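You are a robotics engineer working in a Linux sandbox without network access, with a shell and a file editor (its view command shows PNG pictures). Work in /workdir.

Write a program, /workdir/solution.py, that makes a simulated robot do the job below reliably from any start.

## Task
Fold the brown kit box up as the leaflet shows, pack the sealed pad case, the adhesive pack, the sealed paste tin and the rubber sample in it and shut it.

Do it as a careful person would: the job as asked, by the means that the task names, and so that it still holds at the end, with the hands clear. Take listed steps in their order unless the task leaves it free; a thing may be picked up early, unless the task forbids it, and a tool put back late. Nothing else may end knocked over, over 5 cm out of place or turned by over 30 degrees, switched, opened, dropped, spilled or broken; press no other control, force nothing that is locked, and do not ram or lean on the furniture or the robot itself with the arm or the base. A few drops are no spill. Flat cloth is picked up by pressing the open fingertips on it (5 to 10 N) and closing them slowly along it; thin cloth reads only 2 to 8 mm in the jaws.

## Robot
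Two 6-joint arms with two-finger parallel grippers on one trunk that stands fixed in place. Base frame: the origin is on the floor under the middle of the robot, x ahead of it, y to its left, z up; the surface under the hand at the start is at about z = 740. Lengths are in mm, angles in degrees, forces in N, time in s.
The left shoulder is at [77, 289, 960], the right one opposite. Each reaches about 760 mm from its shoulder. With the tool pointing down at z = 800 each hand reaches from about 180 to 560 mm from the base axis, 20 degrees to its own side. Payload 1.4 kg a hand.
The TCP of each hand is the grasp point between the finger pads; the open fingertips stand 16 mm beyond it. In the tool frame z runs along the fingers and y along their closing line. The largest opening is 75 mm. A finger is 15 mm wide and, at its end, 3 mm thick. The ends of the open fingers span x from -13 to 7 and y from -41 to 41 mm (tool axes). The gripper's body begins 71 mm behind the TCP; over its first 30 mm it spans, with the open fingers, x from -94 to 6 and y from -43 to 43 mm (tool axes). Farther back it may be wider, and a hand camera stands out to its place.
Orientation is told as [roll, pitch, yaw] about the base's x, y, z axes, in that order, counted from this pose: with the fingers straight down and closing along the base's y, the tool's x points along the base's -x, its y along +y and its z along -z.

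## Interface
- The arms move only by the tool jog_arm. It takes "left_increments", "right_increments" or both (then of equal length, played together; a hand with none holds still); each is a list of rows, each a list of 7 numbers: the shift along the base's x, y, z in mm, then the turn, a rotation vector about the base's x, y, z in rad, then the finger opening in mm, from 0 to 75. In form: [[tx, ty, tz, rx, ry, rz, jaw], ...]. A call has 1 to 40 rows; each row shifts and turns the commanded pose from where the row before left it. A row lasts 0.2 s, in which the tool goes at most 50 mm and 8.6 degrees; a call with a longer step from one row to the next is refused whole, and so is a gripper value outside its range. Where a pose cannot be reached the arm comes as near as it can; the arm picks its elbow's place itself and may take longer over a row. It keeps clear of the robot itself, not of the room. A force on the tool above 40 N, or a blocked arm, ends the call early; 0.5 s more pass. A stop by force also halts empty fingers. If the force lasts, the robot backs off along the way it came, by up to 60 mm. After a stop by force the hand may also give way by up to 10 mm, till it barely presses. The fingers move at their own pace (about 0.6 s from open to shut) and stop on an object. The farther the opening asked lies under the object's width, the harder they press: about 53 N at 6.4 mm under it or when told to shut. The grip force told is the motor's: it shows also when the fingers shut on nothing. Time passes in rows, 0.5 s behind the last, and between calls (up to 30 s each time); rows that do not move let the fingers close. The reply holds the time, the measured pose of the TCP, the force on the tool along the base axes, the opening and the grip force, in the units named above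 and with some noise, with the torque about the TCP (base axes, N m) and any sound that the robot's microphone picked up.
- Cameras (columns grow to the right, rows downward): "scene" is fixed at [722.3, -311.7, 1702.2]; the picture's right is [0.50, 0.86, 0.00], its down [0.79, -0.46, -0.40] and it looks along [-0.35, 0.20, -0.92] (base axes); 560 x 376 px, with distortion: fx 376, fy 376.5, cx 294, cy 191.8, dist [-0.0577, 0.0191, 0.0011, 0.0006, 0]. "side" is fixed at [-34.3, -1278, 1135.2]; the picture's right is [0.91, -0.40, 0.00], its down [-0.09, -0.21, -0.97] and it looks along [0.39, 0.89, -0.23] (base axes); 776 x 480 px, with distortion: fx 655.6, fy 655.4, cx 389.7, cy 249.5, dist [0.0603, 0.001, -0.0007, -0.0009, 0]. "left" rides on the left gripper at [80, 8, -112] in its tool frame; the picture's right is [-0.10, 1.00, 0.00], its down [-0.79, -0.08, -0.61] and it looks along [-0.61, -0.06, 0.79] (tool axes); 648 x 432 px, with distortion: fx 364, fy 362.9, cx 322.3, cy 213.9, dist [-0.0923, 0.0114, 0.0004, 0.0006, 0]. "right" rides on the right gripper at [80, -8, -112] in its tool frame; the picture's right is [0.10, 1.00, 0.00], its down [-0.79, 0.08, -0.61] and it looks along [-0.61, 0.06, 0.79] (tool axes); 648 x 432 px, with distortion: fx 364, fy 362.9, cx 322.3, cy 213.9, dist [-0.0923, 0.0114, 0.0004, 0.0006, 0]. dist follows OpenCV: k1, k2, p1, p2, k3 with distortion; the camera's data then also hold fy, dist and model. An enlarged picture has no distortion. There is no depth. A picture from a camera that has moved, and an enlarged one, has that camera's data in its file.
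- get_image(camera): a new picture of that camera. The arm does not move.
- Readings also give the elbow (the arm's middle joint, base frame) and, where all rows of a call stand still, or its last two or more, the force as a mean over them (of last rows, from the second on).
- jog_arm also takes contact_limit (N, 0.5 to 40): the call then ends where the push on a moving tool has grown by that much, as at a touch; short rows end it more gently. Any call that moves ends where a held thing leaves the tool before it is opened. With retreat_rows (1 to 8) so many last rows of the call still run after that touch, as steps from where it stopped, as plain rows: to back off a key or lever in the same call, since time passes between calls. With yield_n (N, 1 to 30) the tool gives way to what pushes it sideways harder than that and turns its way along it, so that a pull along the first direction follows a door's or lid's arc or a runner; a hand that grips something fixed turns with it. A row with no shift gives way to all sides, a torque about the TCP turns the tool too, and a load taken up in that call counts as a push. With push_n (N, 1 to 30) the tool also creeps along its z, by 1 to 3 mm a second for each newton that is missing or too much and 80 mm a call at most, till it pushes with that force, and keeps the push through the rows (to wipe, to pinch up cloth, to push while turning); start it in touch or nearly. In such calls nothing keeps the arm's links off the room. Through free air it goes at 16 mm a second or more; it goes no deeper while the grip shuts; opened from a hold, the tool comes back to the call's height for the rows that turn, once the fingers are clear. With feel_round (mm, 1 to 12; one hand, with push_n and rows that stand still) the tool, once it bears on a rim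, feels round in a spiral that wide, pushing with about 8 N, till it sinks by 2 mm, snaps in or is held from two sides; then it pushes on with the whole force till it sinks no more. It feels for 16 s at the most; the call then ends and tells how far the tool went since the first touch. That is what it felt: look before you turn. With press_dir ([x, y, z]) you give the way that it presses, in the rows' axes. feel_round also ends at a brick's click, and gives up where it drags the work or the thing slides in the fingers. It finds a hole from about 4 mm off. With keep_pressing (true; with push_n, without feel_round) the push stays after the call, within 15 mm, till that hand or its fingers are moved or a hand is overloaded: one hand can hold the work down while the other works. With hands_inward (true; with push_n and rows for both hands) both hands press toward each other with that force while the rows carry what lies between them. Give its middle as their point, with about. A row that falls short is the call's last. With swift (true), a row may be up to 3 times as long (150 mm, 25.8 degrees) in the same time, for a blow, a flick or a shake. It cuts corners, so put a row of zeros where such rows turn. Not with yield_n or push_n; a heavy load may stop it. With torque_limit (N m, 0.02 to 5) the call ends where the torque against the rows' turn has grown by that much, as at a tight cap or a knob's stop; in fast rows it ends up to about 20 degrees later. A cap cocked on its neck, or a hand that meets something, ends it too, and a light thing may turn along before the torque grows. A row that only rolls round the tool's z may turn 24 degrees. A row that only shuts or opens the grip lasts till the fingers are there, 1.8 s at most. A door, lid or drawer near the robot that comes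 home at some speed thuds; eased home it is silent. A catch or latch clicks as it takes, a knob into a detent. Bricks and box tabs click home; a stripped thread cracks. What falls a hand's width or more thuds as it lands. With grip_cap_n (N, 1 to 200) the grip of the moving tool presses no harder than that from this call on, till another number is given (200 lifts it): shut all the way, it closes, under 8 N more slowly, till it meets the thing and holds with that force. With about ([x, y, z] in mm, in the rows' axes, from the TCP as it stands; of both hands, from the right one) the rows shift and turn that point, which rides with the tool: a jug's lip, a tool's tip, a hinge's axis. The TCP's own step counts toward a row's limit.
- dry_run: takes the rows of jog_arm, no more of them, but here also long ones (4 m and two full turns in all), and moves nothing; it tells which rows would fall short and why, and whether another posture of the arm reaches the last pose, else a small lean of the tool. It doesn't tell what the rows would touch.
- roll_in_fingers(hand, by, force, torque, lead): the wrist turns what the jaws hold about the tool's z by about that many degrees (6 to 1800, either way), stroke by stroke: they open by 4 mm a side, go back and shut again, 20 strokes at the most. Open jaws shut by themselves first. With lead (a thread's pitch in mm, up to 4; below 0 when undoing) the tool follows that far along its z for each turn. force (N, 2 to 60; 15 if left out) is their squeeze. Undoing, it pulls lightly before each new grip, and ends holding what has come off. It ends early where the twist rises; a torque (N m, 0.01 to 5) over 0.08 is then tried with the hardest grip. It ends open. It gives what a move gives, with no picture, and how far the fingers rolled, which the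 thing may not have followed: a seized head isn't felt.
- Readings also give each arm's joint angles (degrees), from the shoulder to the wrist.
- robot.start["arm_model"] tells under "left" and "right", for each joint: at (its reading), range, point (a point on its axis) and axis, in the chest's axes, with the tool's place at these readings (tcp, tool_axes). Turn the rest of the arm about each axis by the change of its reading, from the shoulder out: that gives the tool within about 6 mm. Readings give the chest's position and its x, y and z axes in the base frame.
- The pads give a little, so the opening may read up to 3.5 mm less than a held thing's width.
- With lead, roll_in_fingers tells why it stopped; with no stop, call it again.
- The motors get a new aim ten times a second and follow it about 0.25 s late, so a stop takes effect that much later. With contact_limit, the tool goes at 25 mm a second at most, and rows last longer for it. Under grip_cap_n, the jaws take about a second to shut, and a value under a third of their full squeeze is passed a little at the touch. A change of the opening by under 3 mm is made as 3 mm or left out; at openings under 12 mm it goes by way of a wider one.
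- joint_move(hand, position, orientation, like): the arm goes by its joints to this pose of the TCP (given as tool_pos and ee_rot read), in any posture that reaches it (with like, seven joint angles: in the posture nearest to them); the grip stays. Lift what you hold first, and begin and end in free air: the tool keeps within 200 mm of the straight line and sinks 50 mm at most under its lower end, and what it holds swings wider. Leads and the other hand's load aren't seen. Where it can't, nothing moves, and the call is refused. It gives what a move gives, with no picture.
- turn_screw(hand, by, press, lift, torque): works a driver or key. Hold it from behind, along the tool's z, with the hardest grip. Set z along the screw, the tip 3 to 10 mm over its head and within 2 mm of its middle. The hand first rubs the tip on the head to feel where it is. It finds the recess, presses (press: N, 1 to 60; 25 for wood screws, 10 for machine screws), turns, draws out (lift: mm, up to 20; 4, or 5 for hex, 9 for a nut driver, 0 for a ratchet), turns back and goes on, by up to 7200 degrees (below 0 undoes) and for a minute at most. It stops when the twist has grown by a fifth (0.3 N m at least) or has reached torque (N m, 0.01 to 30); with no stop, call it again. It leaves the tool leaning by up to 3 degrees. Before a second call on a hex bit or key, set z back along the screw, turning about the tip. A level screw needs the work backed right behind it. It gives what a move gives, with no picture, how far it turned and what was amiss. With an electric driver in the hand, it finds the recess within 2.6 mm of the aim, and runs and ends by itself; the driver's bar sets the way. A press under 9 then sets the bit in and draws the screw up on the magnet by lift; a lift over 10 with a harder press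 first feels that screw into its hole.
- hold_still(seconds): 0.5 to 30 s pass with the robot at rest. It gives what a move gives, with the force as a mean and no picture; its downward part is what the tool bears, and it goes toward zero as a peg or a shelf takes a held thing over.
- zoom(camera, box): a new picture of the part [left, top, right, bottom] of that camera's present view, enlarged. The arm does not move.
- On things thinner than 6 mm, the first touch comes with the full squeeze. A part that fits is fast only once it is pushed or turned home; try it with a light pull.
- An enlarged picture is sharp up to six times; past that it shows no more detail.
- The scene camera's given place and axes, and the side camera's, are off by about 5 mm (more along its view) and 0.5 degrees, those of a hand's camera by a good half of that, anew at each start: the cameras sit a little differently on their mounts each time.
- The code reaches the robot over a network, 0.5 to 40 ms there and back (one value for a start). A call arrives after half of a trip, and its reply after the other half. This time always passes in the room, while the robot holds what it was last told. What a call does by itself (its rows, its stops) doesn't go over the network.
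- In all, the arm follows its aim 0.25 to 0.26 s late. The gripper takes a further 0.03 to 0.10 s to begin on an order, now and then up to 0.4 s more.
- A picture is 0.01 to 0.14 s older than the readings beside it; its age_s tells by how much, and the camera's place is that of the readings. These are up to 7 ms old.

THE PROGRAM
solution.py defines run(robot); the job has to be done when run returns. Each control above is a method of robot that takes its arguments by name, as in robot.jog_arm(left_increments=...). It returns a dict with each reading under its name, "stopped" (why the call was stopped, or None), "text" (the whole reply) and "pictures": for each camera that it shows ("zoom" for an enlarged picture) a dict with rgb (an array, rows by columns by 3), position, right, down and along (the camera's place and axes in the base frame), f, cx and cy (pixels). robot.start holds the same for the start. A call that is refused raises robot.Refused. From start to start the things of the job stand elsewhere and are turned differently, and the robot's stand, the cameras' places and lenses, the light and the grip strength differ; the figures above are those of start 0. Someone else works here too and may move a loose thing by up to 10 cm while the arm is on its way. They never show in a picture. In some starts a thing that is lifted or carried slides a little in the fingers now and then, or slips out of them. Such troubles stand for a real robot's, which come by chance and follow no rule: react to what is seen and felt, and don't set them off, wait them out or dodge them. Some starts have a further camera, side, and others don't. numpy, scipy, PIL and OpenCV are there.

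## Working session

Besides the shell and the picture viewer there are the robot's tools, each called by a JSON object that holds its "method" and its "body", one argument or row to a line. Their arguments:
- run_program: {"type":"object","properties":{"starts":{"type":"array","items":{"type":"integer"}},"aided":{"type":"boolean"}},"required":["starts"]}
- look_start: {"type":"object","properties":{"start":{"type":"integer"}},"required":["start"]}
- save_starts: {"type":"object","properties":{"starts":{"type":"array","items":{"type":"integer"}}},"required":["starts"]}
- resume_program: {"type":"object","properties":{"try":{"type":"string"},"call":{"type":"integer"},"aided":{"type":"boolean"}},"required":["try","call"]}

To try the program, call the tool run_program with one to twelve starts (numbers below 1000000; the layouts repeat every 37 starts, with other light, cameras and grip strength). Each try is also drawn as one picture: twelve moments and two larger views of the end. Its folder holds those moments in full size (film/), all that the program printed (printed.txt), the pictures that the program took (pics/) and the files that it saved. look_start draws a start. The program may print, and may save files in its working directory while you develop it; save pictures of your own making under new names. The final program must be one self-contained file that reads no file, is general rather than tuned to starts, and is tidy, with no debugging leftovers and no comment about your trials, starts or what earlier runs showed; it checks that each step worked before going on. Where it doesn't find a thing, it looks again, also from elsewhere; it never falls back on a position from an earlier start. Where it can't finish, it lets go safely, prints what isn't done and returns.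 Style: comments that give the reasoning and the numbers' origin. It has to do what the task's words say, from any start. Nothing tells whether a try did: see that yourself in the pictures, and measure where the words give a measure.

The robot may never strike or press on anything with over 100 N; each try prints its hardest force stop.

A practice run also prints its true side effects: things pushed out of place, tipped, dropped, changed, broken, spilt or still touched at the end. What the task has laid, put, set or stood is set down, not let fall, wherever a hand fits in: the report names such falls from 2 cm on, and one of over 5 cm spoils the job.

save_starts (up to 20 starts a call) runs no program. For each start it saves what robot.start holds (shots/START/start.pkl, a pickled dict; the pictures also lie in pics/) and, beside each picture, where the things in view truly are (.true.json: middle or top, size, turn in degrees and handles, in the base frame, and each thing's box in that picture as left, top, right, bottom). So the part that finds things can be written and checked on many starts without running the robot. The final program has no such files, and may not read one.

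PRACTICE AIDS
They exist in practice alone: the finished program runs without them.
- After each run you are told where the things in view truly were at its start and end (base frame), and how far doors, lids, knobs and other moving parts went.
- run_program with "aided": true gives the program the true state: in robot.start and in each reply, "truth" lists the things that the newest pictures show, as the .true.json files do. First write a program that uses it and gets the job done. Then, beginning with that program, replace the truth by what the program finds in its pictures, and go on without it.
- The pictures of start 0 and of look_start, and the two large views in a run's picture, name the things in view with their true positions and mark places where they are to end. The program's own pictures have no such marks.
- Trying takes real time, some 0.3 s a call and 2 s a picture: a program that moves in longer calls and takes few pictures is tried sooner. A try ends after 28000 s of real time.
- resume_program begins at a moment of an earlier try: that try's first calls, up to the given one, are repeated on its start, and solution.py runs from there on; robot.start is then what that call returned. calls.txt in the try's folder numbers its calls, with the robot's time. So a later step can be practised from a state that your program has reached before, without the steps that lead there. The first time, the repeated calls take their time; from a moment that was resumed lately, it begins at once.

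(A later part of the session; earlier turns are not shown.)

```bash
cd /workdir; cat src/1_kin.py src/2_box.py src/3_plan.py
```

```text
"""Folds the kit box, packs the four things in it and shuts it.

Lengths are in mm, angles in degrees, forces in N, moments in N mm.
"""
from collections import namedtuple
from contextlib import suppress
from copy import deepcopy
from itertools import product

import cv2
import numpy as np
from scipy.optimize import least_squares
from scipy.spatial.transform import Rotation

HANDS = ('left', 'right')
SIDE = {'left': 1, 'right': -1}
OTHER = {'left': 'right', 'right': 'left'}
TABLE = 740.
EX, EY, UP = np.eye(3)


class Trouble(Exception):
    """A step that cannot be done or did not work."""


# ---------------------------------------------------------------- geometry

def sin(a):
    return np.sin(np.radians(a))


def cos(a):
    return np.cos(np.radians(a))


def atan(y, x):
    return np.degrees(np.arctan2(y, x))


def wrap(a):
    return (a + 180) % 360 - 180


def dot(a, b):
    return np.einsum('...i,...i->...', a, b)


def norm(v):
    return np.sqrt(dot(v, v))


def cross(a, b):
    return a[..., [1, 2, 0]] * b[..., [2, 0, 1]] - a[..., [2, 0, 1]] * b[..., [1, 2, 0]]


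def turn(vector):
    """Rotation matrix of a rotation vector given in degrees."""
    return Rotation.from_rotvec(vector, degrees=True).as_matrix()


def turn_of(R):
    return Rotation.from_matrix(R).as_rotvec(degrees=True)


DOWN = np.diag([-1., 1., -1.])    # tool axes at roll = pitch = yaw = 0


def tool(yaw, tilt=0., toward=0.):
    """Tool axes with the fingers leaning by `tilt` so that they point toward that azimuth."""
    return turn(tilt * np.array([sin(toward), -cos(toward), 0])) @ turn(yaw * UP) @ DOWN


# ---------------------------------------------------------------- the arms
# Link sizes follow from robot.start["arm_model"]. All poses below are those of the point
# between the fingertips, 16 mm beyond the TCP.

TIP = np.array([0, 0, 16.])
WRIST = np.array([-44, 0, -182.4])
UPPER, FORE, LINK, CRANK = 264., 252.2, 74., 13.77
Q_LOW = np.array([-148, -88, CRANK + 4, -88, -88, -118])
Q_HIGH = np.array([148, 118, 175, 88, 88, 118])


def shoulder(hand):
    return np.array([60, 300. * SIDE[hand], 960])


def ik(hand, p, R):
    """Joint angles for poses, and how much reach is left."""
    w = p + R @ WRIST - shoulder(hand)
    az = atan(w[..., 1], w[..., 0])
    e = np.stack([cos(az), sin(az), 0 * az], -1)
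    z = R[..., 2]
    pitch = atan(dot(z, e), z[..., 2]) % 360
    r, h = dot(w, e) - 20 - LINK * sin(pitch), w[..., 2] - LINK * cos(pitch)
    bend = np.degrees(np.arccos(np.clip((r * r + h * h - UPPER ** 2 - FORE ** 2) / (2 * UPPER * FORE), -1, 1)))
    j2 = atan(r, h) - atan(FORE * sin(bend), UPPER + FORE * cos(bend))
    j5 = np.degrees(np.arcsin(np.clip(dot(z, cross(UP, e)), -1, 1)))
    x0 = e * cos(pitch)[..., None] - UP * sin(pitch)[..., None]
    j6 = atan(dot(R[..., 0], cross(z, x0)), dot(R[..., 0], x0))
    q = np.stack([-SIDE[hand] * az, j2, bend + CRANK, pitch - j2 - bend - CRANK, j5, j6], -1)
    return q, UPPER + FORE - np.hypot(r, h)


def fk(hand, q):
    """Pose for joint angles, with a point on each joint's axis and that axis."""
    j1, j2, j3, j4, j5, j6 = np.moveaxis(np.asarray(q)[..., None], -2, 0)
    e = cos(j1) * EX - SIDE[hand] * sin(j1) * EY
    n = cross(UP, e)

    def along(a):
        return e * sin(a) + UP * cos(a)

    base = shoulder(hand) + 0 * e
    elbow = base + 20 * e + UPPER * along(j2)
    fourth = elbow + FORE * along(j2 + j3 - CRANK)
    wrist = fourth + LINK * along(j2 + j3 + j4)
    z = along(j2 + j3 + j4) * cos(j5) + n * sin(j5)
    x0 = along(j2 + j3 + j4 + 90)
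    x = x0 * cos(j6) + cross(z, x0) * sin(j6)
    R = np.stack([x, cross(z, x), z], -1)
    points = np.stack([base, base + 20 * e, elbow, fourth, wrist, wrist], -2)
    axes = np.stack([0 * e - SIDE[hand] * UP, n, n, n, -x0, z], -2)
    return wrist - R @ WRIST, R, points, axes


# The joints are springs with dry friction and some play (N m/rad and degrees, from comparing
# commands, readings and pictures).
STIFF = np.array([80, 80, 80, 10, 10, 10.])
DRAG_UP = np.array([.28, 1.3, .6, .7, .72, .58])
DRAG_DOWN = np.array([.3, 1.2, 1.2, .72, .72, .72])
LASH = np.array([.17, .09, .04, .07, .1, .12])
SAG = np.array([0, .04, .07, .1, .1, 0])        # degrees per N m of gravity
DROOP = np.array([0, 0, 0, .1, .1, .4])         # play that gravity takes up
MASS = np.array([0, 1.2, 1., .45, .4, .65])

# What differs from start to start, with its spread: the joints' zeros (6), the camera's place and
# turn on its mount (3 + 3), the arm's place and turn on the trunk (3 + 3).
CAL_SPREAD = np.r_[.6, .6, .6, 3.5, 3.5, 3.5, 3, 3, 3, .3, .3, .3, 14, 8, 8, .7, 1, .3]


def sag(hand, q):
    """How far gravity bends the links past the motors' readings."""
    p, R, P, A = fk(hand, q)
    centres = np.concatenate([P[..., :1, :], (P[..., 1:4, :] + P[..., 2:5, :]) / 2,
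                              (P[..., 4, :] + 20 * R[..., 2])[..., None, :], (p + R @ [-40, 0, -96])[..., None, :]], -2)
    outboard = np.triu(np.ones((6, 6))) * MASS
    lever = outboard @ centres - outboard.sum(1)[:, None] * P
    torque = 9.81e-3 * (lever[..., 0] * A[..., 1] - lever[..., 1] * A[..., 0])
    return SAG * torque + DROOP * np.tanh(torque / .05)


def play(lag):
    return -LASH * np.clip(lag / [.25, 1, .6, .6, .6, .5], -1, 1)


def true_pose(hand, q, cal):
    p, R = fk(hand, q + cal[:6])[:2]
    foot, B = shoulder(hand) - 40 * UP, turn(cal[15:])
    return foot + (p - foot) @ B.T + cal[12:15], B @ R


def link_angles(hand, p, R, cal):
    foot, B = shoulder(hand) - 40 * UP, turn(cal[15:])
    q, slack = ik(hand, foot + (p - cal[12:15] - foot) @ B, B.T @ R)
    return q - cal[:6], slack


def give(hand, q, wrench):
    """How far past q the joints must be aimed for the tip to exert this force and moment."""
    p, _, P, A = fk(hand, q)
    moment = cross(p[..., None, :] - P, wrench[..., None, :3]) + wrench[..., None, 3:]
    return np.degrees(dot(A, moment) / 1000 / STIFF)


# ---------------------------------------------------------------- the box
# Box frame: origin on the table under the floor's middle, u across the blank (away from the robot),
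# v along it toward the front wall. The outline was measured in pictures of the flat blank.

Panel = namedtuple('Panel', 'parent pivot axis outline')
CARD = 3.


def make_panels():
    def both(half):
        return half + [(-u, v) for u, v in half[::-1]]

    panels = {
        'floor': (None, (0, 0), (1, 0), both([(91.5, -86.5), (91.5, 86.5)])),
        'front': ('floor', (0, 86.5), (1, 0), both([(92.7, 86.5), (92.7, 139.5)])),
        'top': ('front', (0, 139.5), (1, 0), both([(88.9, 139.5), (88.5, 146.3)])),
        'inner': ('top', (0, 146.3), (1, 0),
                  both([(88.5, 146.3), (85.7, 196.7), (67.5, 196.7), (65.7, 199.5), (35, 199.5), (33.2, 196.7)])),
        'back': ('floor', (0, -86.5), (-1, 0), both([(91.7, -139.8), (91.7, -86.5)])),
        'lid': ('back', (0, -139.8), (-1, 0), both([(88, -302.8), (88, -139.8)])),
        'flap': ('lid', (0, -302.8), (-1, 0), both([(70.6, -347.8), (82.2, -302.8)])),
    }
    wall = [(91.5, -83.5), (144.3, -83.5), (144.3, 83.5), (91.5, 83.5)]
    ear = [(94.8, 83.3), (142.5, 83.3), (142.5, 122.7), (132.4, 142.7), (94.8, 142.7)]
    wing = [(88, -296.3), (131.8, -279), (131.8, -195.5), (123.5, -178), (114.3, -163.5), (105, -154),
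            (96, -147.5), (88, -146.5)]
    for name, s in (('near', -1), ('far', 1)):
        def mirrored(outline, t=1):
            return [(s * u, t * v) for u, v in outline][::s * t]

        panels[name] = ('floor', (s * 91.5, 0), (0, -s), mirrored(wall))
        panels[name + ' front ear'] = (name, (s * 118.6, 83.3), (1, 0), mirrored(ear))
        panels[name + ' back ear'] = (name, (s * 118.6, -83.3), (-1, 0), mirrored(ear, -1))
        panels[name + ' wing'] = ('lid', (s * 87, -237), (0, -s), mirrored(wing))
    return {name: Panel(parent, np.array([*pivot, CARD / 2]), np.array([*axis, 0.]), np.array(outline, float))
            for name, (parent, pivot, axis, outline) in panels.items()}


PANELS = make_panels()
HINGES = list(PANELS)[1:]
SLOTS = [np.array([(s * 32, 77.4), (s * 32, 82), (s * 68.7, 82), (s * 68.7, 77.4)][::s]) for s in (1, -1)]


def half_planes(outline):
    hull = cv2.convexHull(outline.astype(np.float32))[:, 0].astype(float)
    edge = np.roll(hull, -1, 0) - hull
    normal = np.c_[edge[:, 1], -edge[:, 0]] / norm(edge)[:, None]
    return normal, dot(normal, hull)


BOUNDS = {name: half_planes(panel.outline) for name, panel in PANELS.items()}


class Box:
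    """Where the box is (x, y, yaw), how far each crease is folded, and how far it is tipped over its front edge."""

    def __init__(self, pose, angles=None, tilt=0.):
        self.pose, self.tilt = np.array(pose, float), tilt
        self.angles = dict.fromkeys(HINGES, 0.) | (angles or {})
        level = turn(self.pose[2] * UP)
        self.axes = level @ turn(-tilt * EX) if tilt else level
        self.origin = np.array([*self.pose[:2], TABLE]) + 88 * (level - self.axes)[:, 1]

    def point(self, *uvz):
        return self.origin + self.axes @ uvz

    def local(self, points):
        return (points - self.origin) @ self.axes

    def folded(self, angles):
        return Box(self.pose, self.angles | angles, self.tilt)

    def frames(self):
        """For each panel the turn and shift that take its points from the flat blank to the base frame."""
        frames = {'floor': (self.axes, self.origin)}
        for name in HINGES:
            parent, pivot, axis, _ = PANELS[name]
            Rp, tp = frames[parent]
            R = Rp @ turn(np.asarray(self.angles[name], float)[..., None] * axis)
            frames[name] = R, tp + Rp @ pivot - R @ pivot
        return frames

    def crease(self, name):
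        """Middle of a crease, and its axis."""
        parent, pivot, axis, _ = PANELS[name]
        R, t = self.frames()[parent]
        return t + R @ pivot, R @ axis

    def distances(self, points):
        """For each panel, how far the points (poses x points x 3) are from it, at least."""
        out = {}
        for name, (R, t) in self.frames().items():
            flat = (points - t[..., None, :]) @ R
            normal, offset = BOUNDS[name]
            beside = (flat[..., :2] @ normal.T - offset).max(-1)
            above = np.abs(flat[..., 2] - CARD / 2) - CARD / 2
            out[name] = np.hypot(np.maximum(beside, 0), np.maximum(above, 0))
        return out


# ---------------------------------------------------------------- room for the arms

# A key pose of a hand: tip, tool axes, finger opening, and the force and moment that it exerts.
# `folds` names the creases that this move changes, with their angles at this key.
Key = namedtuple('Key', 'p R jaw wrench folds', defaults=(np.zeros(6), {}))


def wrench_at(force, lever=np.zeros(3)):
    return np.r_[force, cross(lever, force)]


def finger_balls():
    """A finger is a flat wedge: straight on the camera's side, sloping at 45 degrees on the other."""
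    balls = []
    for depth in (1.3, 6, 11, 16, 22, 28, 35, 43, 52, 64):
        r = np.interp(depth, [0, 28, 52, 64], [2.5, 7.5, 18, 24]) / 2
        back = np.interp(depth, [0, 28, 52, 64], [-7, -33, -57, -88]) + 1.4 * r
        balls += [(x, r, -depth, r) for x in np.linspace(back, 6 - r, int((6 - r - back) / max(1.6 * r, 7)) + 2)]
    return np.array(balls)


FINGER = finger_balls()
FINGERS = 2 * len(FINGER)
PALM = np.array([(x, y, -91, 14) for x in (-6, -31, -56, -81) for y in (-31, 0, 31)]
                + [(-44, 0, z, 30) for z in (-121, -151, -182, -196)]
                + [(82, 0, -131, 22), (50, 0, -134, 10), (20, 0, -134, 10)])
RADII = np.r_[FINGER[:, 3], FINGER[:, 3], PALM[:, 3], 34, 34, 34, 36, 36, np.full(8, 36)]


def arm_balls(hand, q, jaw):
    """Centres of the balls that fill the fingers, the hand and the forearm; and the joints' points."""
    p, R, P, A = fk(hand, q)
    finger = FINGER[:, :3] + jaw[:, None, None] / 2 * EY
    own = np.concatenate([finger, finger * [1, -1, 1], np.broadcast_to(PALM[:, :3], (len(q), len(PALM), 3))], 1)
    links = [P[:, 4] - 30 * A[:, 4], P[:, 4] - 58 * A[:, 4], (P[:, 4] + P[:, 3]) / 2 - 45 * A[:, 4],
             P[:, 3] - 12 * A[:, 3], P[:, 3] + 12 * A[:, 3]]
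    links += [P[:, 3] + (P[:, 2] - P[:, 3]) * t for t in np.linspace(.12, 1, 8)]
    return np.concatenate([p[:, None] + own @ np.swapaxes(R, 1, 2), np.stack(links, 1)], 1), P


# The robot's own guard is coarser than that: it keeps the two wrists' joints 150 mm apart, and the
# arms 42 mm ahead of the platform under the trunk (both found with dry_run).
GUARD_RADII = np.r_[72, 72, np.full(6, 53), 50]


def guard_balls(balls, P):
    fore = [P[:, 3] + (P[:, 2] - P[:, 3]) * t for t in np.linspace(.2, 1, 6)]
    return np.stack([P[:, 4], P[:, 3], *fore, balls[:, FINGERS + 16]], 1)


def platform_gap(balls):
    out = np.stack([balls[..., 0] - 192, np.abs(balls[..., 1]) - 424, np.abs(balls[..., 2] - 825) - 45], -1)
    return norm(np.maximum(out, 0)) + np.minimum(out.max(-1), 0) - RADII


def between(keys, step, step_turn, step_force=np.inf):
    """The keys with poses put in between, as one Key of arrays. The first key is left out."""
    p, R, jaw, wrench = (np.array([key[i] for key in keys], float) for i in range(4))
    spin = turn_of(R[1:] @ np.swapaxes(R[:-1], 1, 2))
    counts = np.ceil(np.max([norm(np.diff(p, axis=0)) / step, norm(spin) / step_turn,
                             norm(np.diff(wrench[:, :3], axis=0)) / step_force], 0) + 1e-6).astype(int)
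    i = np.repeat(np.arange(len(counts)), counts)
    t = np.concatenate([np.arange(1, n + 1) / n for n in counts])

    def blend(values):
        return (values[i].T * (1 - t) + values[i + 1].T * t).T

    names = {name for key in keys for name in key.folds}
    folds = {name: blend(np.array([key.folds.get(name, np.nan) for key in keys])) for name in names}
    return Key(blend(p), turn(spin[i] * t[:, None]) @ R[i], blend(jaw), blend(wrench), folds)


# The x of the bench's front edge and of the leaflet's foot, and the y beyond which the tube rack stands.
Bench = namedtuple('Bench', 'edge back right')


class Room:
    """What is known of the bench, and how well a move fits in it."""

    def __init__(self, arms):
        self.arms = arms
        self.box = self.bench = None
        self.things = {}
        self.why = {}

    def parked(self, hand):
        return self.arms[hand].shape(PARK[hand])

    def outside(self):
        return [thing for thing in self.things.values() if np.abs(self.box.local(thing.middle)).max() > 85]

    def clutter_gap(self, balls):
        """The leaflet leans back from its foot; it is 330 mm tall and ends 580 mm to the left of the
        rack, which is 135 mm tall."""
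        x, y, z = np.moveaxis(balls - TABLE * UP, -1, 0)
        leaflet = np.max([(self.bench.back - x) * cos(12) + z * sin(12), z - 330, y - self.bench.right - 580], 0)
        rack = np.maximum(y - self.bench.right, z - 135)
        gap = np.minimum(leaflet, rack)
        for thing in self.things.values():
            gap = np.minimum(gap, thing.distance(balls))
        return gap - RADII

    def margin(self, hand, keys, touch=(), need=-np.inf, other=None, box=None):
        """The least room (mm; a joint's degree counts as 2) along the keys. The fingers may touch the
        panels named. The check stops as soon as the room is under `need`."""
        arm, path = self.arms[hand], between([keys[0], *keys], 15, 12)
        q, slack = link_angles(hand, path.p, path.R, arm.cal)
        aim = q + give(hand, q + arm.cal[:6], path.wrench)
        return self.margin_of_joints(hand, q, aim, path, touch, need, other, box, slack)

    def margin_of_joints(self, hand, q, aim, path, touch=(), need=-np.inf, other=None, box=None, slack=np.inf):
        arm, box = self.arms[hand], box or self.box
        both = np.concatenate([q, aim])
        why = self.why = {'reach': np.min(slack) - 4, 'joints': 2 * np.minimum(both - Q_LOW, Q_HIGH - both).min() - 5}
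        if min(why.values()) < need:
            return min(why.values())
        aimed, P = arm_balls(hand, aim, path.jaw)
        why['platform'] = platform_gap(aimed).min()
        why['strain'] = 112 - norm(fk(hand, aim)[0] - fk(hand, q)[0]).max()    # more counts as a blocked arm
        balls = arm.placed(arm_balls(hand, q + arm.cal[:6], path.jaw)[0])
        height = balls[..., 2] - RADII - TABLE
        why['table'] = height[:, FINGERS:].min() - 6
        why['clutter'] = self.clutter_gap(balls).min()
        if min(why.values()) < need:
            return min(why.values())
        other_balls, other_guard = other or self.arms[OTHER[hand]].shape()
        why['guard'] = (norm(guard_balls(aimed, P)[:, :, None] - other_guard) - GUARD_RADII[:, None] - GUARD_RADII).min()
        near = norm(other_balls - balls.mean((0, 1))) < norm(balls - balls.mean((0, 1))).max() + 100
        if near.any():
            why['arm'] = (norm(balls[:, ::2, None] - other_balls[near]) - RADII[::2, None] - RADII[near]).min() - 10
        folds = {name: np.where(np.isnan(a), box.angles[name], a) for name, a in path.folds.items()}
        for name, distance in box.folded(folds).distances(balls).items():
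            gap = distance - RADII
            why[name] = gap[:, FINGERS:].min() - 4 if name in touch else min(gap[:, FINGERS:].min() - 4, 2 * gap.min() - 4)
        return min(why.values())

    def places(self):
        """Poses to which the box could be slid: well on the bench, clear of leaflet and rack, and as far
        to the left as the things there allow, or part of that way."""
        frames = Box([0, 0, 0], self.box.angles).frames()
        rims = np.concatenate([MARK_PLACE[MARK_PANEL == i] @ R.T + t for i, (R, t) in enumerate(frames.values())])
        things = np.concatenate([thing.rim() for thing in self.outside()] + [np.full((1, 3), 1e4)])
        for yaw in (0, -12, 10):
            rim = rims @ turn(yaw * UP).T
            apart = (things[:, None] - rim[rim[:, 1] > 0]).reshape(-1, 3)
            nearest = self.bench.edge + 50 + max(0, -220 * sin(yaw))
            for x in np.arange(self.bench.back - 10 - rim[:, 0].max(), max(nearest, 320), -20):
                left = min(apart[np.abs(apart[:, 0] - x) < 10, 1].min(initial=np.inf) - 5, self.bench.right + 500)
                right = self.bench.right - 10 - rim[:, 1].min()
                yield from (np.array([x, y, yaw]) for y in np.arange(left, right, -50))


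def best(options, margin_of, floor=-np.inf, enough=8.):
    """Of (cost, choice) the choice with most room less its cost, and that score, if it is over `floor`.
    Room beyond `enough` is no gain; the model is a little stout, so 4 mm less than none will do."""
    chosen, score = None, floor
    for cost, choice in sorted(options, key=lambda option: option[0]):
        if enough - cost <= score:
            break
        margin = margin_of(choice, max(min(score + cost, (score + cost) / 4), -4))
        if margin > -4 and min(margin, 4 * margin, enough) - cost > score:
            chosen, score = choice, min(margin, 4 * margin, enough) - cost
    return chosen, score
```

```bash
cd /workdir; cat src/5_ctl.py src/6_job.py
```

```text
# ---------------------------------------------------------------- driving the arms

class Arm:
    """Aims the joints beyond their goal by just what friction and the wanted force take away."""

    def __init__(self, hand, reply):
        self.hand = hand
        self.cal = np.zeros(18)
        self.jaw = 75.
        self.read(reply)
        self.restart()
        self.adrift = False

    def read(self, reply):
        self.R = Rotation.from_euler('xyz', reply[self.hand + '_ee_rot'], degrees=True).as_matrix() @ DOWN
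        self.p = np.array(reply[self.hand + '_tool_pos']) + self.R @ TIP
        self.q = ik(self.hand, self.p, self.R)[0]
        self.gap = reply[self.hand + '_finger_gap']
        self.grip = reply[self.hand + '_grip_force']

    def restart(self):
        """After a stop the robot's command is where the hand stands, give or take a few mm."""
        self.sent, self.adrift = (self.p, self.R), True
        self.aim, self.goal, self.drag, self.wrench = self.q, self.q, np.zeros(6), np.zeros(6)

    def links(self):
        return self.q + sag(self.hand, self.q) + play(self.aim - self.q)

    def pose(self):
        return true_pose(self.hand, self.links(), self.cal)

    def key(self):
        return Key(*true_pose(self.hand, self.goal + sag(self.hand, self.goal), self.cal), self.jaw, self.wrench)

    def placed(self, points):
        foot = shoulder(self.hand) - 40 * UP
        return foot + (points - foot) @ turn(self.cal[15:]).T + self.cal[12:15]

    def shape(self, key=None):
        """The arm's balls and the guard's, as it stands or at a key."""
        q, aim, jaw = self.goal, self.aim, self.jaw
        if key is not None:
            q, jaw = link_angles(self.hand, key.p, key.R, self.cal)[0], key.jaw
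            aim = q + give(self.hand, q + self.cal[:6], key.wrench)
        jaw = np.array([jaw])
        return (self.placed(arm_balls(self.hand, (q + self.cal[:6])[None], jaw)[0][0]),
                guard_balls(*arm_balls(self.hand, aim[None], jaw))[0])

    def rows_to(self, aim, jaw):
        p, R = fk(self.hand, aim)[:2]
        shift = (p - R @ TIP) - (self.sent[0] - self.sent[1] @ TIP)
        spin = turn_of(R @ self.sent[1].T)
        count = int(max(norm(shift) / 49, norm(spin) / 8.5)) + 1
        self.sent, self.aim, self.jaw = (p, R), aim, float(jaw)
        return [[*(shift / count).tolist(), *np.radians(spin / count).tolist(), self.jaw]] * count

    def rows(self, links, jaws, wrenches):
        rows = []
        for q, extra, jaw in zip(links - sag(self.hand, links), give(self.hand, links + self.cal[:6], wrenches), jaws):
            self.drag = np.clip(self.drag + 8 * (q - self.goal), -DRAG_DOWN - LASH, DRAG_UP + LASH)
            self.goal = q
            rows += self.rows_to(q + self.drag + extra, jaw)
        self.wrench = wrenches[-1]
        return rows

    def force(self):
        """The force that the tip exerts, from the joints' lag; friction makes it unsure by some 3 N."""
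        weight = 1 / np.array([.45, 1.8, 1.3, .14, .14, .14]) * STIFF
        per_newton = give(self.hand, np.tile(self.q, (3, 1)), np.eye(6)[:3])
        return np.linalg.lstsq((per_newton * weight).T, (self.aim - self.q) * weight, rcond=None)[0]


PARK = {'left': Key(np.array([270., 350, 930]), tool(0), 75), 'right': Key(np.array([230., -520, 950]), tool(-45), 75)}


class Stopped(Trouble):
    """The robot ended a move early."""


class Rig:
    def __init__(self, robot):
        self.robot = robot
        self.reply = robot.start
        self.arms = {hand: Arm(hand, robot.start) for hand in HANDS}
        self.room = Room(self.arms)
        self.belief = Belief()
        self.clicks = 0

    def take(self, reply):
        self.reply = reply
        for arm in self.arms.values():
            arm.read(reply)
        self.clicks += 'click' in (reply.get('heard') or '')

    def send(self, hand, rows, rest=0, others=(), **settings):
        """Plays the rows, and those of the other hand beside them."""
        plays = {hand: rows, OTHER[hand]: list(others)} if others else {hand: rows}
        count = max(len(rows), len(others)) + rest
        plays = {name: own + [[0.] * 6 + [self.arms[name].jaw]] * (count - len(own)) for name, own in plays.items()}
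        for i in range(0, count, 40):
            self.take(self.robot.jog_arm(**{name + '_increments': own[i:i + 40] for name, own in plays.items()}, **settings))
            short = [f'{name}: {value}' for name, value in self.reply.items() if 'reach' in name]
            if self.reply['stopped'] or short:
                for name, own in plays.items():
                    self.arms[name].jaw = own[i:i + 40][-1][6]
                for name in HANDS if self.reply['stopped'] else plays:
                    self.arms[name].restart()
                raise Stopped(f"{hand} hand: {self.reply['stopped'] or short[0]}")

    def move(self, hand, keys, step=12., rest=0, brace=0., **settings):
        """Straight through the keys, `step` mm a row. The other hand takes up the share `brace` of the level push."""
        arm, other = self.arms[hand], self.arms[OTHER[hand]]
        path = between([arm.key(), *keys], step, min(6., step / 2), 2 if brace else 4)
        links, others = link_angles(hand, path.p, path.R, arm.cal)[0], ()
        if brace:
            still = np.tile(link_angles(other.hand, *other.key()[:2], other.cal)[0], (len(links), 1))
            others = other.rows(still, [other.jaw] * len(links), -brace * path.wrench * [1, 1, 0, 0, 0, 0])
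        self.send(hand, arm.rows(links, path.jaw, path.wrench), rest, others, **settings)

    def insist(self, hand, key, *pace, **settings):
        """Card that gives way between the fingers is reported as a lost load; the move then goes on."""
        for _ in range(3):
            try:
                return self.move(hand, [key], *pace, **settings)
            except Stopped as stop:
                print(stop)
                if 'held thing' not in str(stop):
                    raise

    def wait(self, seconds):
        self.take(self.robot.hold_still(seconds=seconds))

    def settle(self, hand, tolerance=.8):
        """Nudges the joints that friction has left short of their goal."""
        arm = self.arms[hand]
        for _ in range(4):
            if norm(arm.pose()[0] - arm.key().p) < tolerance:
                return
            lag = arm.aim - arm.q
            error = arm.goal - arm.q - play(lag)
            drag = np.where(error > 0, DRAG_UP, -DRAG_DOWN)
            # A joint that already pulls the right way needs only the rest added; any other has to
            # cross its friction first.
            aim = np.where(lag * np.sign(error) > .6 * np.abs(drag), arm.aim + error, arm.goal + .85 * drag)
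            aim = np.where(np.abs(error) > .06, aim, arm.aim)
            arm.drag = aim - arm.goal
            self.send(hand, arm.rows_to(aim, arm.jaw), 1)

    def route(self, hand, key):
        """A way through free air: up as far as needed, across by the joints, and down."""
        arm, best = self.arms[hand], (-np.inf, None)
        ends = [arm.key(), key]
        first, last = arm.goal + sag(hand, arm.goal), link_angles(hand, key.p, key.R, arm.cal)[0]
        at_ends = np.array([first, last])
        at_ends = self.room.margin_of_joints(hand, at_ends, at_ends, Key(None, None, np.array([arm.jaw, key.jaw])))
        ways = product((0, 50, 120, 220), (0, 50, 120, 220), (0, 70), (0, 70))
        for *lifts, inward, ahead in sorted(ways, key=sum):
            vias = []
            for end, lift in zip(ends, lifts):
                toward = (shoulder(hand) - end.p) * [1, 1, 0]
                p = end.p + lift * UP + (inward * toward / norm(toward) + ahead * EX) * min(lift / 120, 1)
                vias.append(link_angles(hand, p, end.R, arm.cal)[0].clip(Q_LOW + 6, Q_HIGH - 6) if lift else None)
            corners = [q for q in (first, *vias, last) if q is not None]
            links = []
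            for a, b in zip(corners, corners[1:]):
                (p0, p1), (R0, R1) = fk(hand, np.array([a, b]))[:2]
                count = int(max(norm(p1 - p0) / 35, norm(turn_of(R1 @ R0.T)) / 7, np.abs(b - a).max() / 7)) + 1
                links += list(np.linspace(a, b, count + 1)[1:])
            links = np.array(links)
            jaws = np.interp(np.linspace(0, 1, len(links) + 1)[1:], [.3, .7], [arm.jaw, key.jaw])
            fine = np.concatenate([(links + np.r_[[first], links[:-1]]) / 2, links])
            margin = self.room.margin_of_joints(hand, fine, fine, Key(None, None, np.r_[jaws, jaws]), need=best[0])
            # The hand cuts corners at this speed, so 20 mm is wanted, but no more than the ends have.
            if margin > best[0] + .5:
                best = margin, (links, jaws)
            if margin > min(20, at_ends - 1):
                break
        return best[0] - min(at_ends, 0), best[1]

    def travel(self, hand, key, rest=0):
        arm = self.arms[hand]
        for _ in range(3):
            margin, (links, jaws) = self.route(hand, key)
            if margin < -3:
                self.escape(hand)
                continue
            try:
                self.send(hand, arm.rows(links, jaws, np.zeros((len(links), 6))), rest, grip_cap_n=200)
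            except Stopped as stop:
                print(stop)
                if norm(arm.key().p - key.p) > 15:
                    continue
            if arm.adrift:    # only a move by the joints sets the command outright
                p, R = arm.sent
                self.take(self.robot.joint_move(hand=hand, position=(p - R @ TIP).tolist(), like=list(self.reply[hand + '_joint angles']),
                                                orientation=Rotation.from_matrix(R @ DOWN).as_euler('xyz', degrees=True).tolist()))
                arm.adrift = False
            return
        raise Trouble(f'no free way for the {hand} hand')

    def park(self, hand):
        if norm(self.arms[hand].key().p - PARK[hand].p) > 30:
            self.travel(hand, PARK[hand])

    def escape(self, hand, jaw=75):
        """After a move that went wrong: opens and draws back, from wherever the hand stands."""
        for _ in range(3):
            p, R = self.arms[hand].key()[:2]
            try:
                self.move(hand, [Key(p, R, jaw)], rest=2, grip_cap_n=200)
                self.move(hand, [Key(p + (TABLE + 95 - p[2]).clip(10) * (UP - R[:, 2]) / (1 - R[2, 2]), R, jaw)])
                return
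            except Stopped:
                continue

    def picture(self, camera, data=None):
        """A new picture, with both arms blanked out of it."""
        picture = Picture(camera, data or self.robot.get_image(camera=camera)['pictures'][camera])
        if camera in HANDS:    # the camera's place tells where the arm has come to rest
            arm, (place, axes) = self.arms[camera], MOUNT[camera]
            arm.R = picture.axes @ axes.T
            arm.p = picture.position - arm.R @ place
            arm.q = ik(camera, arm.p, arm.R)[0]
            picture.links = arm.links()
        eye, axes = self.belief.camera(picture)
        for hand, arm in self.arms.items():
            balls = arm.placed(arm_balls(hand, (arm.links() + arm.cal[:6])[None], np.array([arm.gap]))[0][0])
            picture.hide(balls, RADII + (4 if hand == camera else 8), eye, axes)
        return picture

    def believe(self):
        self.room.box = self.belief.box()
        for hand, arm in self.arms.items():
            arm.cal = self.belief.x[Belief.PART[hand]]

    def glance(self, picture):
        """Learns what it can from a picture that may show little of the box."""
        self.belief.update(picture, 2)
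        self.believe()

    def look(self, camera, picture=None):
        """Brings the belief up to date with a new picture. Returns the fit, or None if the box is not seen."""
        picture = picture or self.picture(camera)
        belief, second = deepcopy(self.belief), deepcopy(self.belief)
        fit = belief.update(picture)
        astray = (fit.sought >= 8) & (fit.found < .55 * fit.sought)
        if astray.any() or fit.share < .7:    # an earlier fit may have been wrong, or a crease has crept
            second.moved(12)
            second.loosen('angles', 12. * CARRIES[astray].any(0) * second.loose * (second.x[Belief.PART['angles']] > 3))
            again = second.update(picture, 12)
            if again.share >= GOOD_FIT and again.score > fit.score + 3:
                belief, fit = second, again
        if fit.share < GOOD_FIT:    # someone may have moved the box
            pictures = [self.picture('scene'), picture]
            belief.search(pictures, 140, 42)
            fit = [belief.update(one) for one in pictures][-1]
        if fit.share < GOOD_FIT:
            return None
        self.belief = belief
        self.believe()
        return fit


# ---------------------------------------------------------------- finding the blank

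def view_key(room, hand, point, spin=0, tilt=0, side=0):
    """A pose over `point`, turned against the arm's plane as asked. If there is no room for that, the
    hand comes toward its shoulder and looks out from there."""
    toward = (shoulder(hand) - point) * [1, 1, 0]
    azimuth = atan(-toward[1], -toward[0])
    for share in np.arange(0, 1, .05):
        key = Key(point + toward * share / 2, tool(0, 40 * share, azimuth) @ DOWN @ tool(azimuth + spin, tilt, azimuth + side), 75)
        if room.margin(hand, [key]) > 10:
            return key
    return None


def inspect(rig, hand, *names, sure=2.):
    """Looks from where most is learnt, until these creases are known to `sure` degrees."""
    room, belief, arm = rig.room, rig.belief, rig.arms[hand]
    rig.believe()
    for _ in range(4):
        middle = np.mean([room.box.crease(name)[0] for name in names] or [room.box.origin], 0) * [1, 1, 0] + TABLE * UP
        views = []
        for dx, dy, z, spin, tilt, side in belief.random.uniform([-120, -120, 75, -100, 0, 0], [80, 120, 190, 100, 40, 360], (90, 6)):
            p = middle + [dx, dy, z]
            key = Key(p, tool(atan(*(p - shoulder(hand))[1::-1]) + spin, tilt, side), 75)
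            q, slack = link_angles(hand, key.p, key.R, arm.cal)
            if slack > 15 and (q > Q_LOW + 8).all() and (q < Q_HIGH - 8).all():
                views.append((belief.doubt_after(hand, key) + np.abs(q - arm.goal).max() / 120, key))
        for _, key in sorted(views, key=lambda view: view[0]):
            if room.margin(hand, [key], need=15) > 15 and rig.route(hand, key)[0] > 0:
                rig.travel(hand, key, 1)
                if rig.look(hand) and all(rig.belief.doubt(name) < sure for name in names):
                    return
                break
        belief = rig.belief
    raise Trouble(f'cannot make out the box ({", ".join(names)})')


def spot(rig, picture, names=KINDS):
    """Notes where the things in this picture lie, and returns their names."""
    found = set()
    for name in names:
        thing = find_thing(picture, *rig.belief.camera(picture), name)
        if thing is not None:
            if np.abs(rig.room.box.local(thing.middle)).max() < 85:    # it stands on the box's floor
                thing = find_thing(picture, *rig.belief.camera(picture), name, TABLE + CARD) or thing
            rig.room.things[name] = thing
            found.add(name)
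    return found


def survey(rig):
    """Finds the blank, and calibrates each arm on it: six views that turn every wrist joint both ways."""
    room, belief = rig.room, rig.belief
    pictures = [rig.picture(camera, rig.robot.start['pictures'][camera]) for camera in ('scene', 'right')]
    belief.search(pictures, 230, 56)
    for picture in pictures:
        belief.update(picture)
    rig.believe()
    room.bench = find_bench([(picture, *belief.camera(picture)) for picture in pictures], room.box)
    for hand in ('right', 'left'):
        rig.park(OTHER[hand])
        seen = 0
        for spin, tilt, side, v, z in ((0, 0, 0, 0, 150), (70, 20, 60, 20, 130), (30, 30, 0, -20, 120),
                                       (-30, 25, -70, 0, 130), (-75, 15, -40, 20, 110), (0, 20, 80, 30, 100)):
            key = view_key(room, hand, room.box.point(-50, v + 20 * SIDE[hand], z), spin, tilt, side)
            if key is not None:
                rig.travel(hand, key, 2)
                pictures.append(rig.picture(hand))
                seen += rig.look(hand, pictures[-1]) is not None
        if seen < 4:
            raise Trouble(f'the {hand} camera did not find the blank')
    rig.travel('left', view_key(room, 'left', room.box.origin + [-60, 270, 200]), 1)
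    close = spot(rig, rig.picture('left'))
    rig.park('left')
    pictures.append(rig.picture('scene'))
    rig.look('scene', pictures[-1])
    spot(rig, pictures[-1], set(KINDS) - close)
    room.bench = room.bench._replace(**dict(zip(('edge', 'back'), find_bench(
        [(picture, *rig.belief.camera(picture)) for picture in pictures], room.box))))
```

```bash
cd /workdir; cat src/7_pinch.py src/8_ears.py
```

```text
# ---------------------------------------------------------------- folding with one hand
# A crease keeps 0.55 of what it was bent beyond 11 degrees, and 0.65 if it is held there for 6 s. So each
# panel is lifted a little, then stood up, and then bent far past the upright.

DEPTH = {'near': 52.8, 'far': 52.8, 'near wing': 44.8, 'far wing': 44.8, 'flap': 45., 'top': 60.}
SPAN = {'near': (0, -60, 60), 'far': (0, -60, 60), 'flap': (0, -55, 55), 'near wing': (0, -30, 30), 'far wing': (0, -30, 30),
        'top': (-50, 50)}    # the inner wall is taken by a tab
# The side walls end where their ears meet the blank. The wings have to stay square to pass between the side
# walls, and the flap well short of it, since its spring against the front wall is all that keeps the lid shut.
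GOAL = {'near': 140, 'far': 140, 'near wing': 168, 'far wing': 168, 'flap': 92}
PRESS = 19.    # as much as the arm gives at full stretch without counting as blocked
LIFTED = 12.5    # from this angle on an edge stands high enough for a fingertip to get a hold
LEVEL = -3.    # this roll puts the outer fingertip on the bench while the inner one is on the card


def spring_back(angle):
    return .65 * max(angle - 11, 0)


def crease_moment(angle):
    """What a crease as long as a side wall's asks for: 3.5 N mm for each degree that it would spring back."""
    return 3.5 * (angle - spring_back(angle))


class Pinch:
    """A hand astride a crease. Places are (outward, up) from the crease. The inner fingertip,
    the anchor, pins the card; a roll of the hand lifts the outer one."""

    inset, press, clearance = 7., PRESS, 11.
    rolls = 40, 34, 28, 22

    def __init__(self, box, name, hand, along, flip, roll):
        origin, self.axis = box.crease(name)
        self.origin = (origin + along * self.axis) * [1, 1, 0] + (TABLE + CARD / 2) * UP
        self.out = cross(UP, self.axis)
        self.name, self.hand, self.flip, self.roll = name, hand, flip, roll
        self.depth, self.start = DEPTH[name], max(box.angles[name], 0)
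        self.touch = name, PANELS[name].parent, 'floor', 'inner', name + ' front ear', name + ' back ear'

    def span(self, roll, inset, angle):
        """The opening at which the outer finger just touches the panel."""
        if angle - roll <= 90:
            return inset * cos(roll) + self.depth * cos(angle - roll) + CARD / 2 * (sin(angle - roll) - sin(roll))
        return (inset * sin(angle) + CARD / 2 * (1 - cos(angle))) / sin(angle - roll)

    def key(self, roll, anchor, gap, angle, press=0., moment=0., jaw=None):
        """`press` bears on the anchor, and `moment` turns about it as the fold does."""
        closing = cos(roll) * self.out + sin(roll) * UP
        y, z = self.flip * closing, sin(roll) * self.out - cos(roll) * UP
        p = self.origin + anchor[0] * self.out + anchor[1] * UP + gap / 2 * closing
        wrench = wrench_at(-press * UP, -gap / 2 * closing) + np.r_[0, 0, 0, moment * self.axis]
        return Key(p, np.stack([cross(y, z), y, z], 1), gap if jaw is None else jaw, wrench, {self.name: angle})

    def landing(self):
        """Hover, come close, touch and press. On a flat panel the outer fingertip takes a share of the
        push at first, so that it is sure to reach the bench."""
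        wide = min(75, self.span(LEVEL, self.inset, self.start) + self.clearance)
        stages = ((25 + self.depth * sin(self.start), 0, 0), (4, 0, 0), (-2, 1, .5), (0, .6 * self.press, .3), (0, self.press, .12))
        return [self.key(LEVEL, (-self.inset, CARD / 2 + height), wide, self.start, press, -share * press * wide * (self.start < 20))
                for height, press, share in stages]

    def leaving(self, roll, inset, angle):
        return [self.key(turned, (-inset, CARD / 2 + height), 75, angle, press)
                for turned, height, press in ((roll, 0, 3), (roll / 2, 8, 0), (0, 22 + self.depth * sin(angle), 0))]

    def keys(self):
        return self.landing() + self.folding()


class Lift(Pinch):
    """The pad catches a flat panel's cut edge by only a millimetre, and creeps off it within seconds.
    With the anchor right on the crease the opening stays the same, so the roll can be quick."""

    inset, squeeze = 3., 13

    def folding(self):
        gap = self.span(LEVEL, 0, self.start)
        return [self.key(roll, (0, CARD / 2), gap, self.start + roll - LEVEL, self.press - max(roll, 0) / 7,
                         2 * (roll - LEVEL) if roll > LEVEL else -.12 * self.press * gap, gap - 1.4)
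                for roll in np.linspace(LEVEL, self.roll, 5)]

    def work(self, rig):
        arm, keys = rig.arms[self.hand], self.folding()
        arm.jaw = 0
        rig.move(self.hand, [keys[0]._replace(jaw=0)], 3, rest=5, grip_cap_n=self.squeeze)
        arm.jaw = arm.gap - .8
        keys = [key._replace(jaw=arm.jaw) for key in keys]
        rig.belief.folded(self.name, max(self.start, 10), 7)
        rig.move(self.hand, keys[1:], 14, rest=2, grip_cap_n=200)
        rig.move(self.hand, keys[2:3], 10)
        rig.move(self.hand, self.leaving(self.roll / 2, 3, 18))


class Climb(Pinch):
    """Once the edge stands 10 mm high, it sticks on the outer pad as the fingers shut, and the inner
    fingertip slides up the panel's face: the panel ends upright between the pads. Rolled further, it
    bends with the bench holding the rest of the blank down."""

    press = 10.
    rolls = 58, 52, 46, 40, 34, 28, 22

    def __init__(self, box, name, hand, along, flip, roll):
        super().__init__(box, name, hand, along, flip, min(roll, GOAL[name] - 90))

    def landing(self):
        height = self.depth * sin(self.start) - 15
        if height < 5:
            return super().landing()
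        return [self.key(0, (self.depth * cos(self.start) / 2 - 30, height + above), 60, self.start) for above in (40, 0, 0)]

    def on_face(self, angle, radius, side):
        return np.array([cos(angle), sin(angle)]) * radius + side * CARD / 2 * np.array([sin(angle), -cos(angle)])

    def clamped(self, roll, radius, press):
        angle = 90 + roll
        return self.key(roll, self.on_face(angle, radius, -1), CARD, angle, press,
                        crease_moment(angle) * (press > 0) - press * radius * sin(roll), 0)

    def folding(self, radius=32.):
        return [self.clamped(roll, radius, 3) for roll in np.linspace(0, self.roll, 4)]

    def work(self, rig):
        arm = rig.arms[self.hand]
        rig.belief.folded(self.name, (self.start + 45) / 2, 20)
        arm.jaw = 0
        if arm.wrench.any():
            rig.move(self.hand, [self.key(-2, (-1, CARD / 2), 24, self.start, self.press, jaw=0)], rest=2)
        else:
            rig.move(self.hand, [self.clamped(0, self.depth - 15, 0)], 4, rest=3)
        for _ in range(2):    # the edge has carried the hand up, and does so further as the push eases
            radius = (arm.pose()[0] - self.origin) @ UP
            rig.move(self.hand, [self.clamped(-2, radius, 3)], 8)
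        if not 1 < arm.gap < 4:
            raise Stopped(f'the {self.name} panel was not caught')
        radius = (arm.pose()[0] - self.origin) @ UP
        hoped, upright = spring_back(90 + self.roll), self.clamped(0, radius, 0)
        rig.belief.folded(self.name, hoped - 15, 15)
        rig.move(self.hand, self.folding(radius), 8)
        rig.wait(6)
        rig.belief.folded(self.name, hoped, 4)
        rig.move(self.hand, [upright], 10)
        out = upright.p + self.depth * cos(hoped) / 2 * self.out
        rig.move(self.hand, [Key(out, upright.R, 60)], 6, rest=1)
        rig.move(self.hand, [Key(out + (75 - radius) * UP, upright.R, 60)])


class Flatten(Pinch):
    """Where the wrist cannot roll far enough, the outer fingertip carries a standing panel over toward the
    anchor, keeping to one spot on it. A tilted fingertip holds with a friction of only 0.3, so the arm
    pushes inward as well, as hard as the bench's friction (also 0.3) takes."""

    inset, press = 52., 18.
    rolls = 40, 35, 30

    def folding(self):
        keys, radius = [], self.inset * sin(self.roll)
        for angle in np.linspace(self.start, GOAL[self.name], 9):
            out = self.inset + radius * cos(angle) + CARD / 2 * sin(angle)
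            up = radius * sin(angle) - CARD / 2 * (1 + cos(angle))
            roll = atan(up, out)
            gap = np.hypot(out, up) if angle - roll > 90 else min(75, self.span(roll, self.inset, angle))
            push = min(crease_moment(angle), 4 * (angle - self.start)) / radius
            key = self.key(roll, (-self.inset, CARD / 2), gap, angle, self.press, push * (radius + self.inset * cos(angle)))
            inward = wrench_at(-min(push * sin(angle), .32 * self.press) * self.out, -self.flip * gap / 2 * key.R[:, 1])
            keys.append(key._replace(wrench=key.wrench + inward))
        return keys

    def work(self, rig):
        keys, hoped = self.folding(), spring_back(GOAL[self.name])
        rig.belief.folded(self.name, (self.start + hoped) / 2, 12)
        for key in keys:
            rig.move(self.hand, [key], 8)
        rig.wait(6)
        rig.move(self.hand, keys[:1:-1], 8)
        rig.move(self.hand, self.leaving(self.roll * .6, self.inset, hoped))


def plan_pinch(room, box, floor, name, enough=0.):
    """The best (kind, hand, along, flip, roll). Once a panel stands, only what takes it to `enough` will do."""
    def margin_of(grip, need):
        pinch = grip[0](box, name, *grip[1:])
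        return min(pinch.origin[0] - room.bench.edge - 6,
                   room.margin(pinch.hand, pinch.keys(), pinch.touch, need, box=box, other=room.parked(OTHER[pinch.hand])))

    angle = box.angles[name]
    if angle < LIFTED:
        ways = [((Lift.rolls[0] - roll) / 3, Lift, roll) for roll in Lift.rolls]
    else:
        rolls = {min(roll, GOAL[name] - 90) for roll in Climb.rolls}
        ways = [((max(rolls) - roll) / 3, Climb, roll) for roll in rolls if angle < 50 or spring_back(90 + roll) >= enough]
        ways += [(3 + (Flatten.rolls[0] - roll) / 3, Flatten, roll) for roll in Flatten.rolls if angle >= 50 and 'wing' in name]
    return best([(cost + abs(along) / 50, (kind, hand, along, flip, roll)) for cost, kind, roll in ways
                 for hand, along, flip in product(HANDS if name == 'top' else ['right'], SPAN[name], (1, -1))], margin_of, floor)


def arrive(rig, hand, key):
    """Goes to a pose over the work and looks from there, which takes out what is left of the arm's
    error. False if the box no longer lies where the move was planned for."""
    planned = rig.room.box
    rig.park(OTHER[hand])
    rig.travel(hand, key, 1)
    return rig.look(hand) is not None and norm(rig.room.box.local(key.p) - planned.local(key.p)) < 15


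def pinch(rig, name, kind, *grip):
    hand = grip[0]
    if arrive(rig, hand, kind(rig.room.box, name, *grip).landing()[0]):
        action = kind(rig.room.box, name, *grip)
        try:
            rig.move(hand, action.landing()[1:2], rest=1)
            rig.settle(hand)
            rig.move(hand, action.landing()[2:], 4)
            action.work(rig)
        except Stopped as stop:
            print(stop)
            rig.escape(hand)
            rig.belief.moved(8)
        rig.belief.moved(9)
    inspect(rig, hand, name)


def wall_keys(box, name, along, flip, lean):
    """Over a standing wall, astride it, and shut on it. A wall that leans out is pulled upright."""
    origin, axis = box.crease(name)
    out = cross(UP, axis)
    R = turn(lean * out) @ np.stack([-flip * axis, flip * out, -UP], 1)
    p = origin + along * axis + 32 * UP
    return [Key(p + 12 * out + 45 * UP, R, 75), Key(p + 12 * out, R, 75), Key(p + 4 * out, R, 30), Key(p, R, 0)]


def plan_shift(room, goal):
    def margin_of(grip, need):
        touch = grip[0], grip[0] + ' front ear', grip[0] + ' back ear', 'top', 'inner'
        return min(room.margin('right', wall_keys(box, *grip), touch, need, box=box, other=room.parked('left'))
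                   for box in (room.box, Box(goal, room.box.angles)))

    walls = [name for name in ('near', 'far') if room.box.angles[name] > 50]
    return best([(abs(grip[1]) / 50 + abs(grip[3]) / 5, grip)
                 for grip in product(walls, (0, -50, 50), (1, -1), (0, 20, -20))], margin_of)[0]


def shift(rig, goal, grip):
    """Takes the box by a standing wall and slides it."""
    room, arm, planned = rig.room, rig.arms['right'], rig.room.box
    if arrive(rig, 'right', wall_keys(planned, *grip)[0]):
        keys = wall_keys(room.box, *grip)
        try:
            rig.move('right', keys[1:2])
            rig.move('right', keys[2:], 4, rest=3)
            if 1 < arm.gap < 5:
                keys = wall_keys(Box(goal, room.box.angles), *grip)
                rig.belief.moved(0, (goal + planned.pose) / 2)
                rig.move('right', keys[3:], 6, rest=1)
                rig.belief.moved(0, goal)
            rig.move('right', keys[1:2], 6, rest=1, grip_cap_n=200)
            rig.move('right', keys[:1])
        except Stopped as stop:
            print(stop)
            rig.escape('right')
            rig.belief.moved(25)
        rig.belief.moved(8)
        rig.belief.folded(grip[0], planned.angles[grip[0]], 3)
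    inspect(rig, 'right')


def make_room(rig, planner, *task, good=-1.):
    """A plan for the task. If there is no good one, the box is first slid to where there is."""
    room = rig.room
    for _ in range(3):
        plan, score = planner(room, room.box, -np.inf, *task)
        move, score = None, score + 3
        if plan is not None and score - 3 > good:
            break
        costs = [(norm((pose - room.box.pose) * [1, 1, 2]) / 50 + abs(pose[2]) / 6, pose) for pose in room.places()]
        for cost, pose in sorted(costs, key=lambda place: place[0]):
            there, gain = planner(room, Box(pose, room.box.angles), score + cost, *task)
            grip = there and plan_shift(room, pose)
            if grip:
                move, score = (pose, grip), gain - cost
        if move is None:
            break
        shift(rig, *move)
        good = -12
    else:
        plan = planner(room, room.box, -np.inf, *task)[0]
    if plan is None:
        raise Trouble(f'no room for the hands ({task[0]})')
    return plan


def raise_panel(rig, name, enough):
    """Pinches a panel, in whichever way its angle allows, until it stays at the angle wanted."""
    for _ in range(8):
        if rig.room.box.angles[name] >= enough:
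            return
        pinch(rig, name, *make_room(rig, plan_pinch, name, enough + 2))
    raise Trouble(f'the {name} panel does not stay up')


def raise_sides(rig):
    """The wall with more room comes first; the box can then be slid by it to make room for the other."""
    room = rig.room

    def ease(name):
        return min(plan_pinch(room, room.box.folded({name: angle}), -99, name)[1] for angle in (0, 20)) + 4 * (name == 'far')

    for name in sorted(('far', 'near'), key=ease, reverse=True):
        raise_panel(rig, name, 56)
    for name in ('far', 'near'):
        raise_panel(rig, name, 77)


def fold_wings(rig):
    """Wings and flap are creased while the lid still lies on the bench, which backs it."""
    room, wanted = rig.room, {'near wing': 85, 'far wing': 85, 'flap': 35}
    for _ in range(14):
        left = [name for name in wanted if room.box.angles[name] < wanted[name]]
        if not left:
            return
        name = max(left, key=lambda name: plan_pinch(room, room.box, -99, name, wanted[name])[1])
        pinch(rig, name, *make_room(rig, plan_pinch, name, wanted[name]))
    raise Trouble('the wings or the flap do not stay folded')


# ---------------------------------------------------------------- the ears

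EARS = [name for name in HINGES if name.endswith(' ear')]
# How far an ear is turned, and how far it has to stay in. A rising wall pushes the front ears further in,
# as the side walls can still give. Behind, it would jam under an ear that is 3 degrees short of square.
EAR_TURN = {name: (168, 87.5) if 'back' in name else (150, 70) for name in EARS}


def ear_keys(box, name, hand, flip, lead):
    """Over an ear, astride it, shut on it, turned round its crease, and off it. The shutting fingers may
    already bend it by `lead`, which also turns the box by a quarter of that. The hand presses the side wall
    down along its whole length, so that the box does not turn along."""
    wall, (s, t), start = PANELS[name].parent, np.sign(PANELS[name].pivot[:2]), box.angles[name]
    goal = EAR_TURN[name][0]

    def place(lean, angle, height):
        R, origin = box.folded({wall: lean, name: angle}).frames()[name]
        return origin + R @ [s * (91.5 + height), t * (83.3 + 44 + 4 * flip), CARD / 2], R

    def key(angle, jaw, press=0.):
        p, R = place(89, angle, 32)
        x, z = flip * t * R[:, 1], -s * R[:, 0]
        return Key(p, np.stack([x, cross(z, x), z], 1), jaw, wrench_at(-press * UP, box.crease(wall)[0] - p), {name: min(angle, goal)})

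    rest = min(spring_back(goal), 92)
    first, last = key(start + lead, 0), key(rest, 40)
    astride = Key(place(box.angles[wall], start, 40)[0] * [1, 1, 0] + first.p[2] * UP, first.R, 50)
    return ([astride._replace(p=astride.p + 45 * UP), astride, first]
            + [key(angle, 0, 12) for angle in np.linspace(start + lead, goal + lead / 4, 8)]
            + [key(angle, 0, press) for angle, press in ((rest + 45, 8), (rest + 20, 5), (rest, 0))] + [last, last._replace(p=last.p + 50 * UP)])


def plan_ear(room, box, floor, name):
    def margin_of(grip, need):
        return min(box.crease(wall)[0][0] - room.bench.edge - 6,
                   room.margin(grip[0], ear_keys(box, name, *grip), (name, wall), need, room.parked(OTHER[grip[0]]), box))

    wall = PANELS[name].parent
    return best([(grip[2] / 10 + (grip[0] == 'left'), grip) for grip in product(HANDS, (1, -1), (0, 15, 30))], margin_of, floor)


def fold_ear(rig, name, grip):
    hand, wall = grip[0], PANELS[name].parent
    if arrive(rig, hand, ear_keys(rig.room.box, name, *grip)[0]):
        keys = ear_keys(rig.room.box, name, *grip)
        try:
            rig.move(hand, keys[1:2])
            rig.move(hand, keys[2:3], 4, rest=3)
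            if rig.arms[hand].gap < 1:
                raise Stopped(f'the {name} was not caught')
            rig.belief.folded(name, EAR_TURN[name][1] + 6, 10)
            rig.move(hand, keys[3:11], 14)
            rig.wait(7 if 'back' in name else 3)
            rig.move(hand, keys[11:14], 14)
            rig.move(hand, keys[14:15], rest=2)
            rig.move(hand, keys[15:])
        except Stopped as stop:
            print(stop)
            rig.escape(hand)
        rig.belief.moved(10)
        rig.belief.folded(wall, rig.room.box.angles[wall], 3)
    inspect(rig, hand, name, sure=3)


def fold_ears(rig):
    """The ear with most room goes first, so that the box is slid as seldom as can be."""
    room = rig.room
    raise_panel(rig, 'top', LIFTED)    # the ears would be in the way later
    for _ in range(10):
        left = [name for name in EARS if room.box.angles[name] < EAR_TURN[name][1]]
        if not left:
            return
        name = max(left, key=lambda name: plan_ear(room, room.box, -99, name)[1])
        fold_ear(rig, name, make_room(rig, plan_ear, name))
    raise Trouble('the ears do not stay folded in')
```

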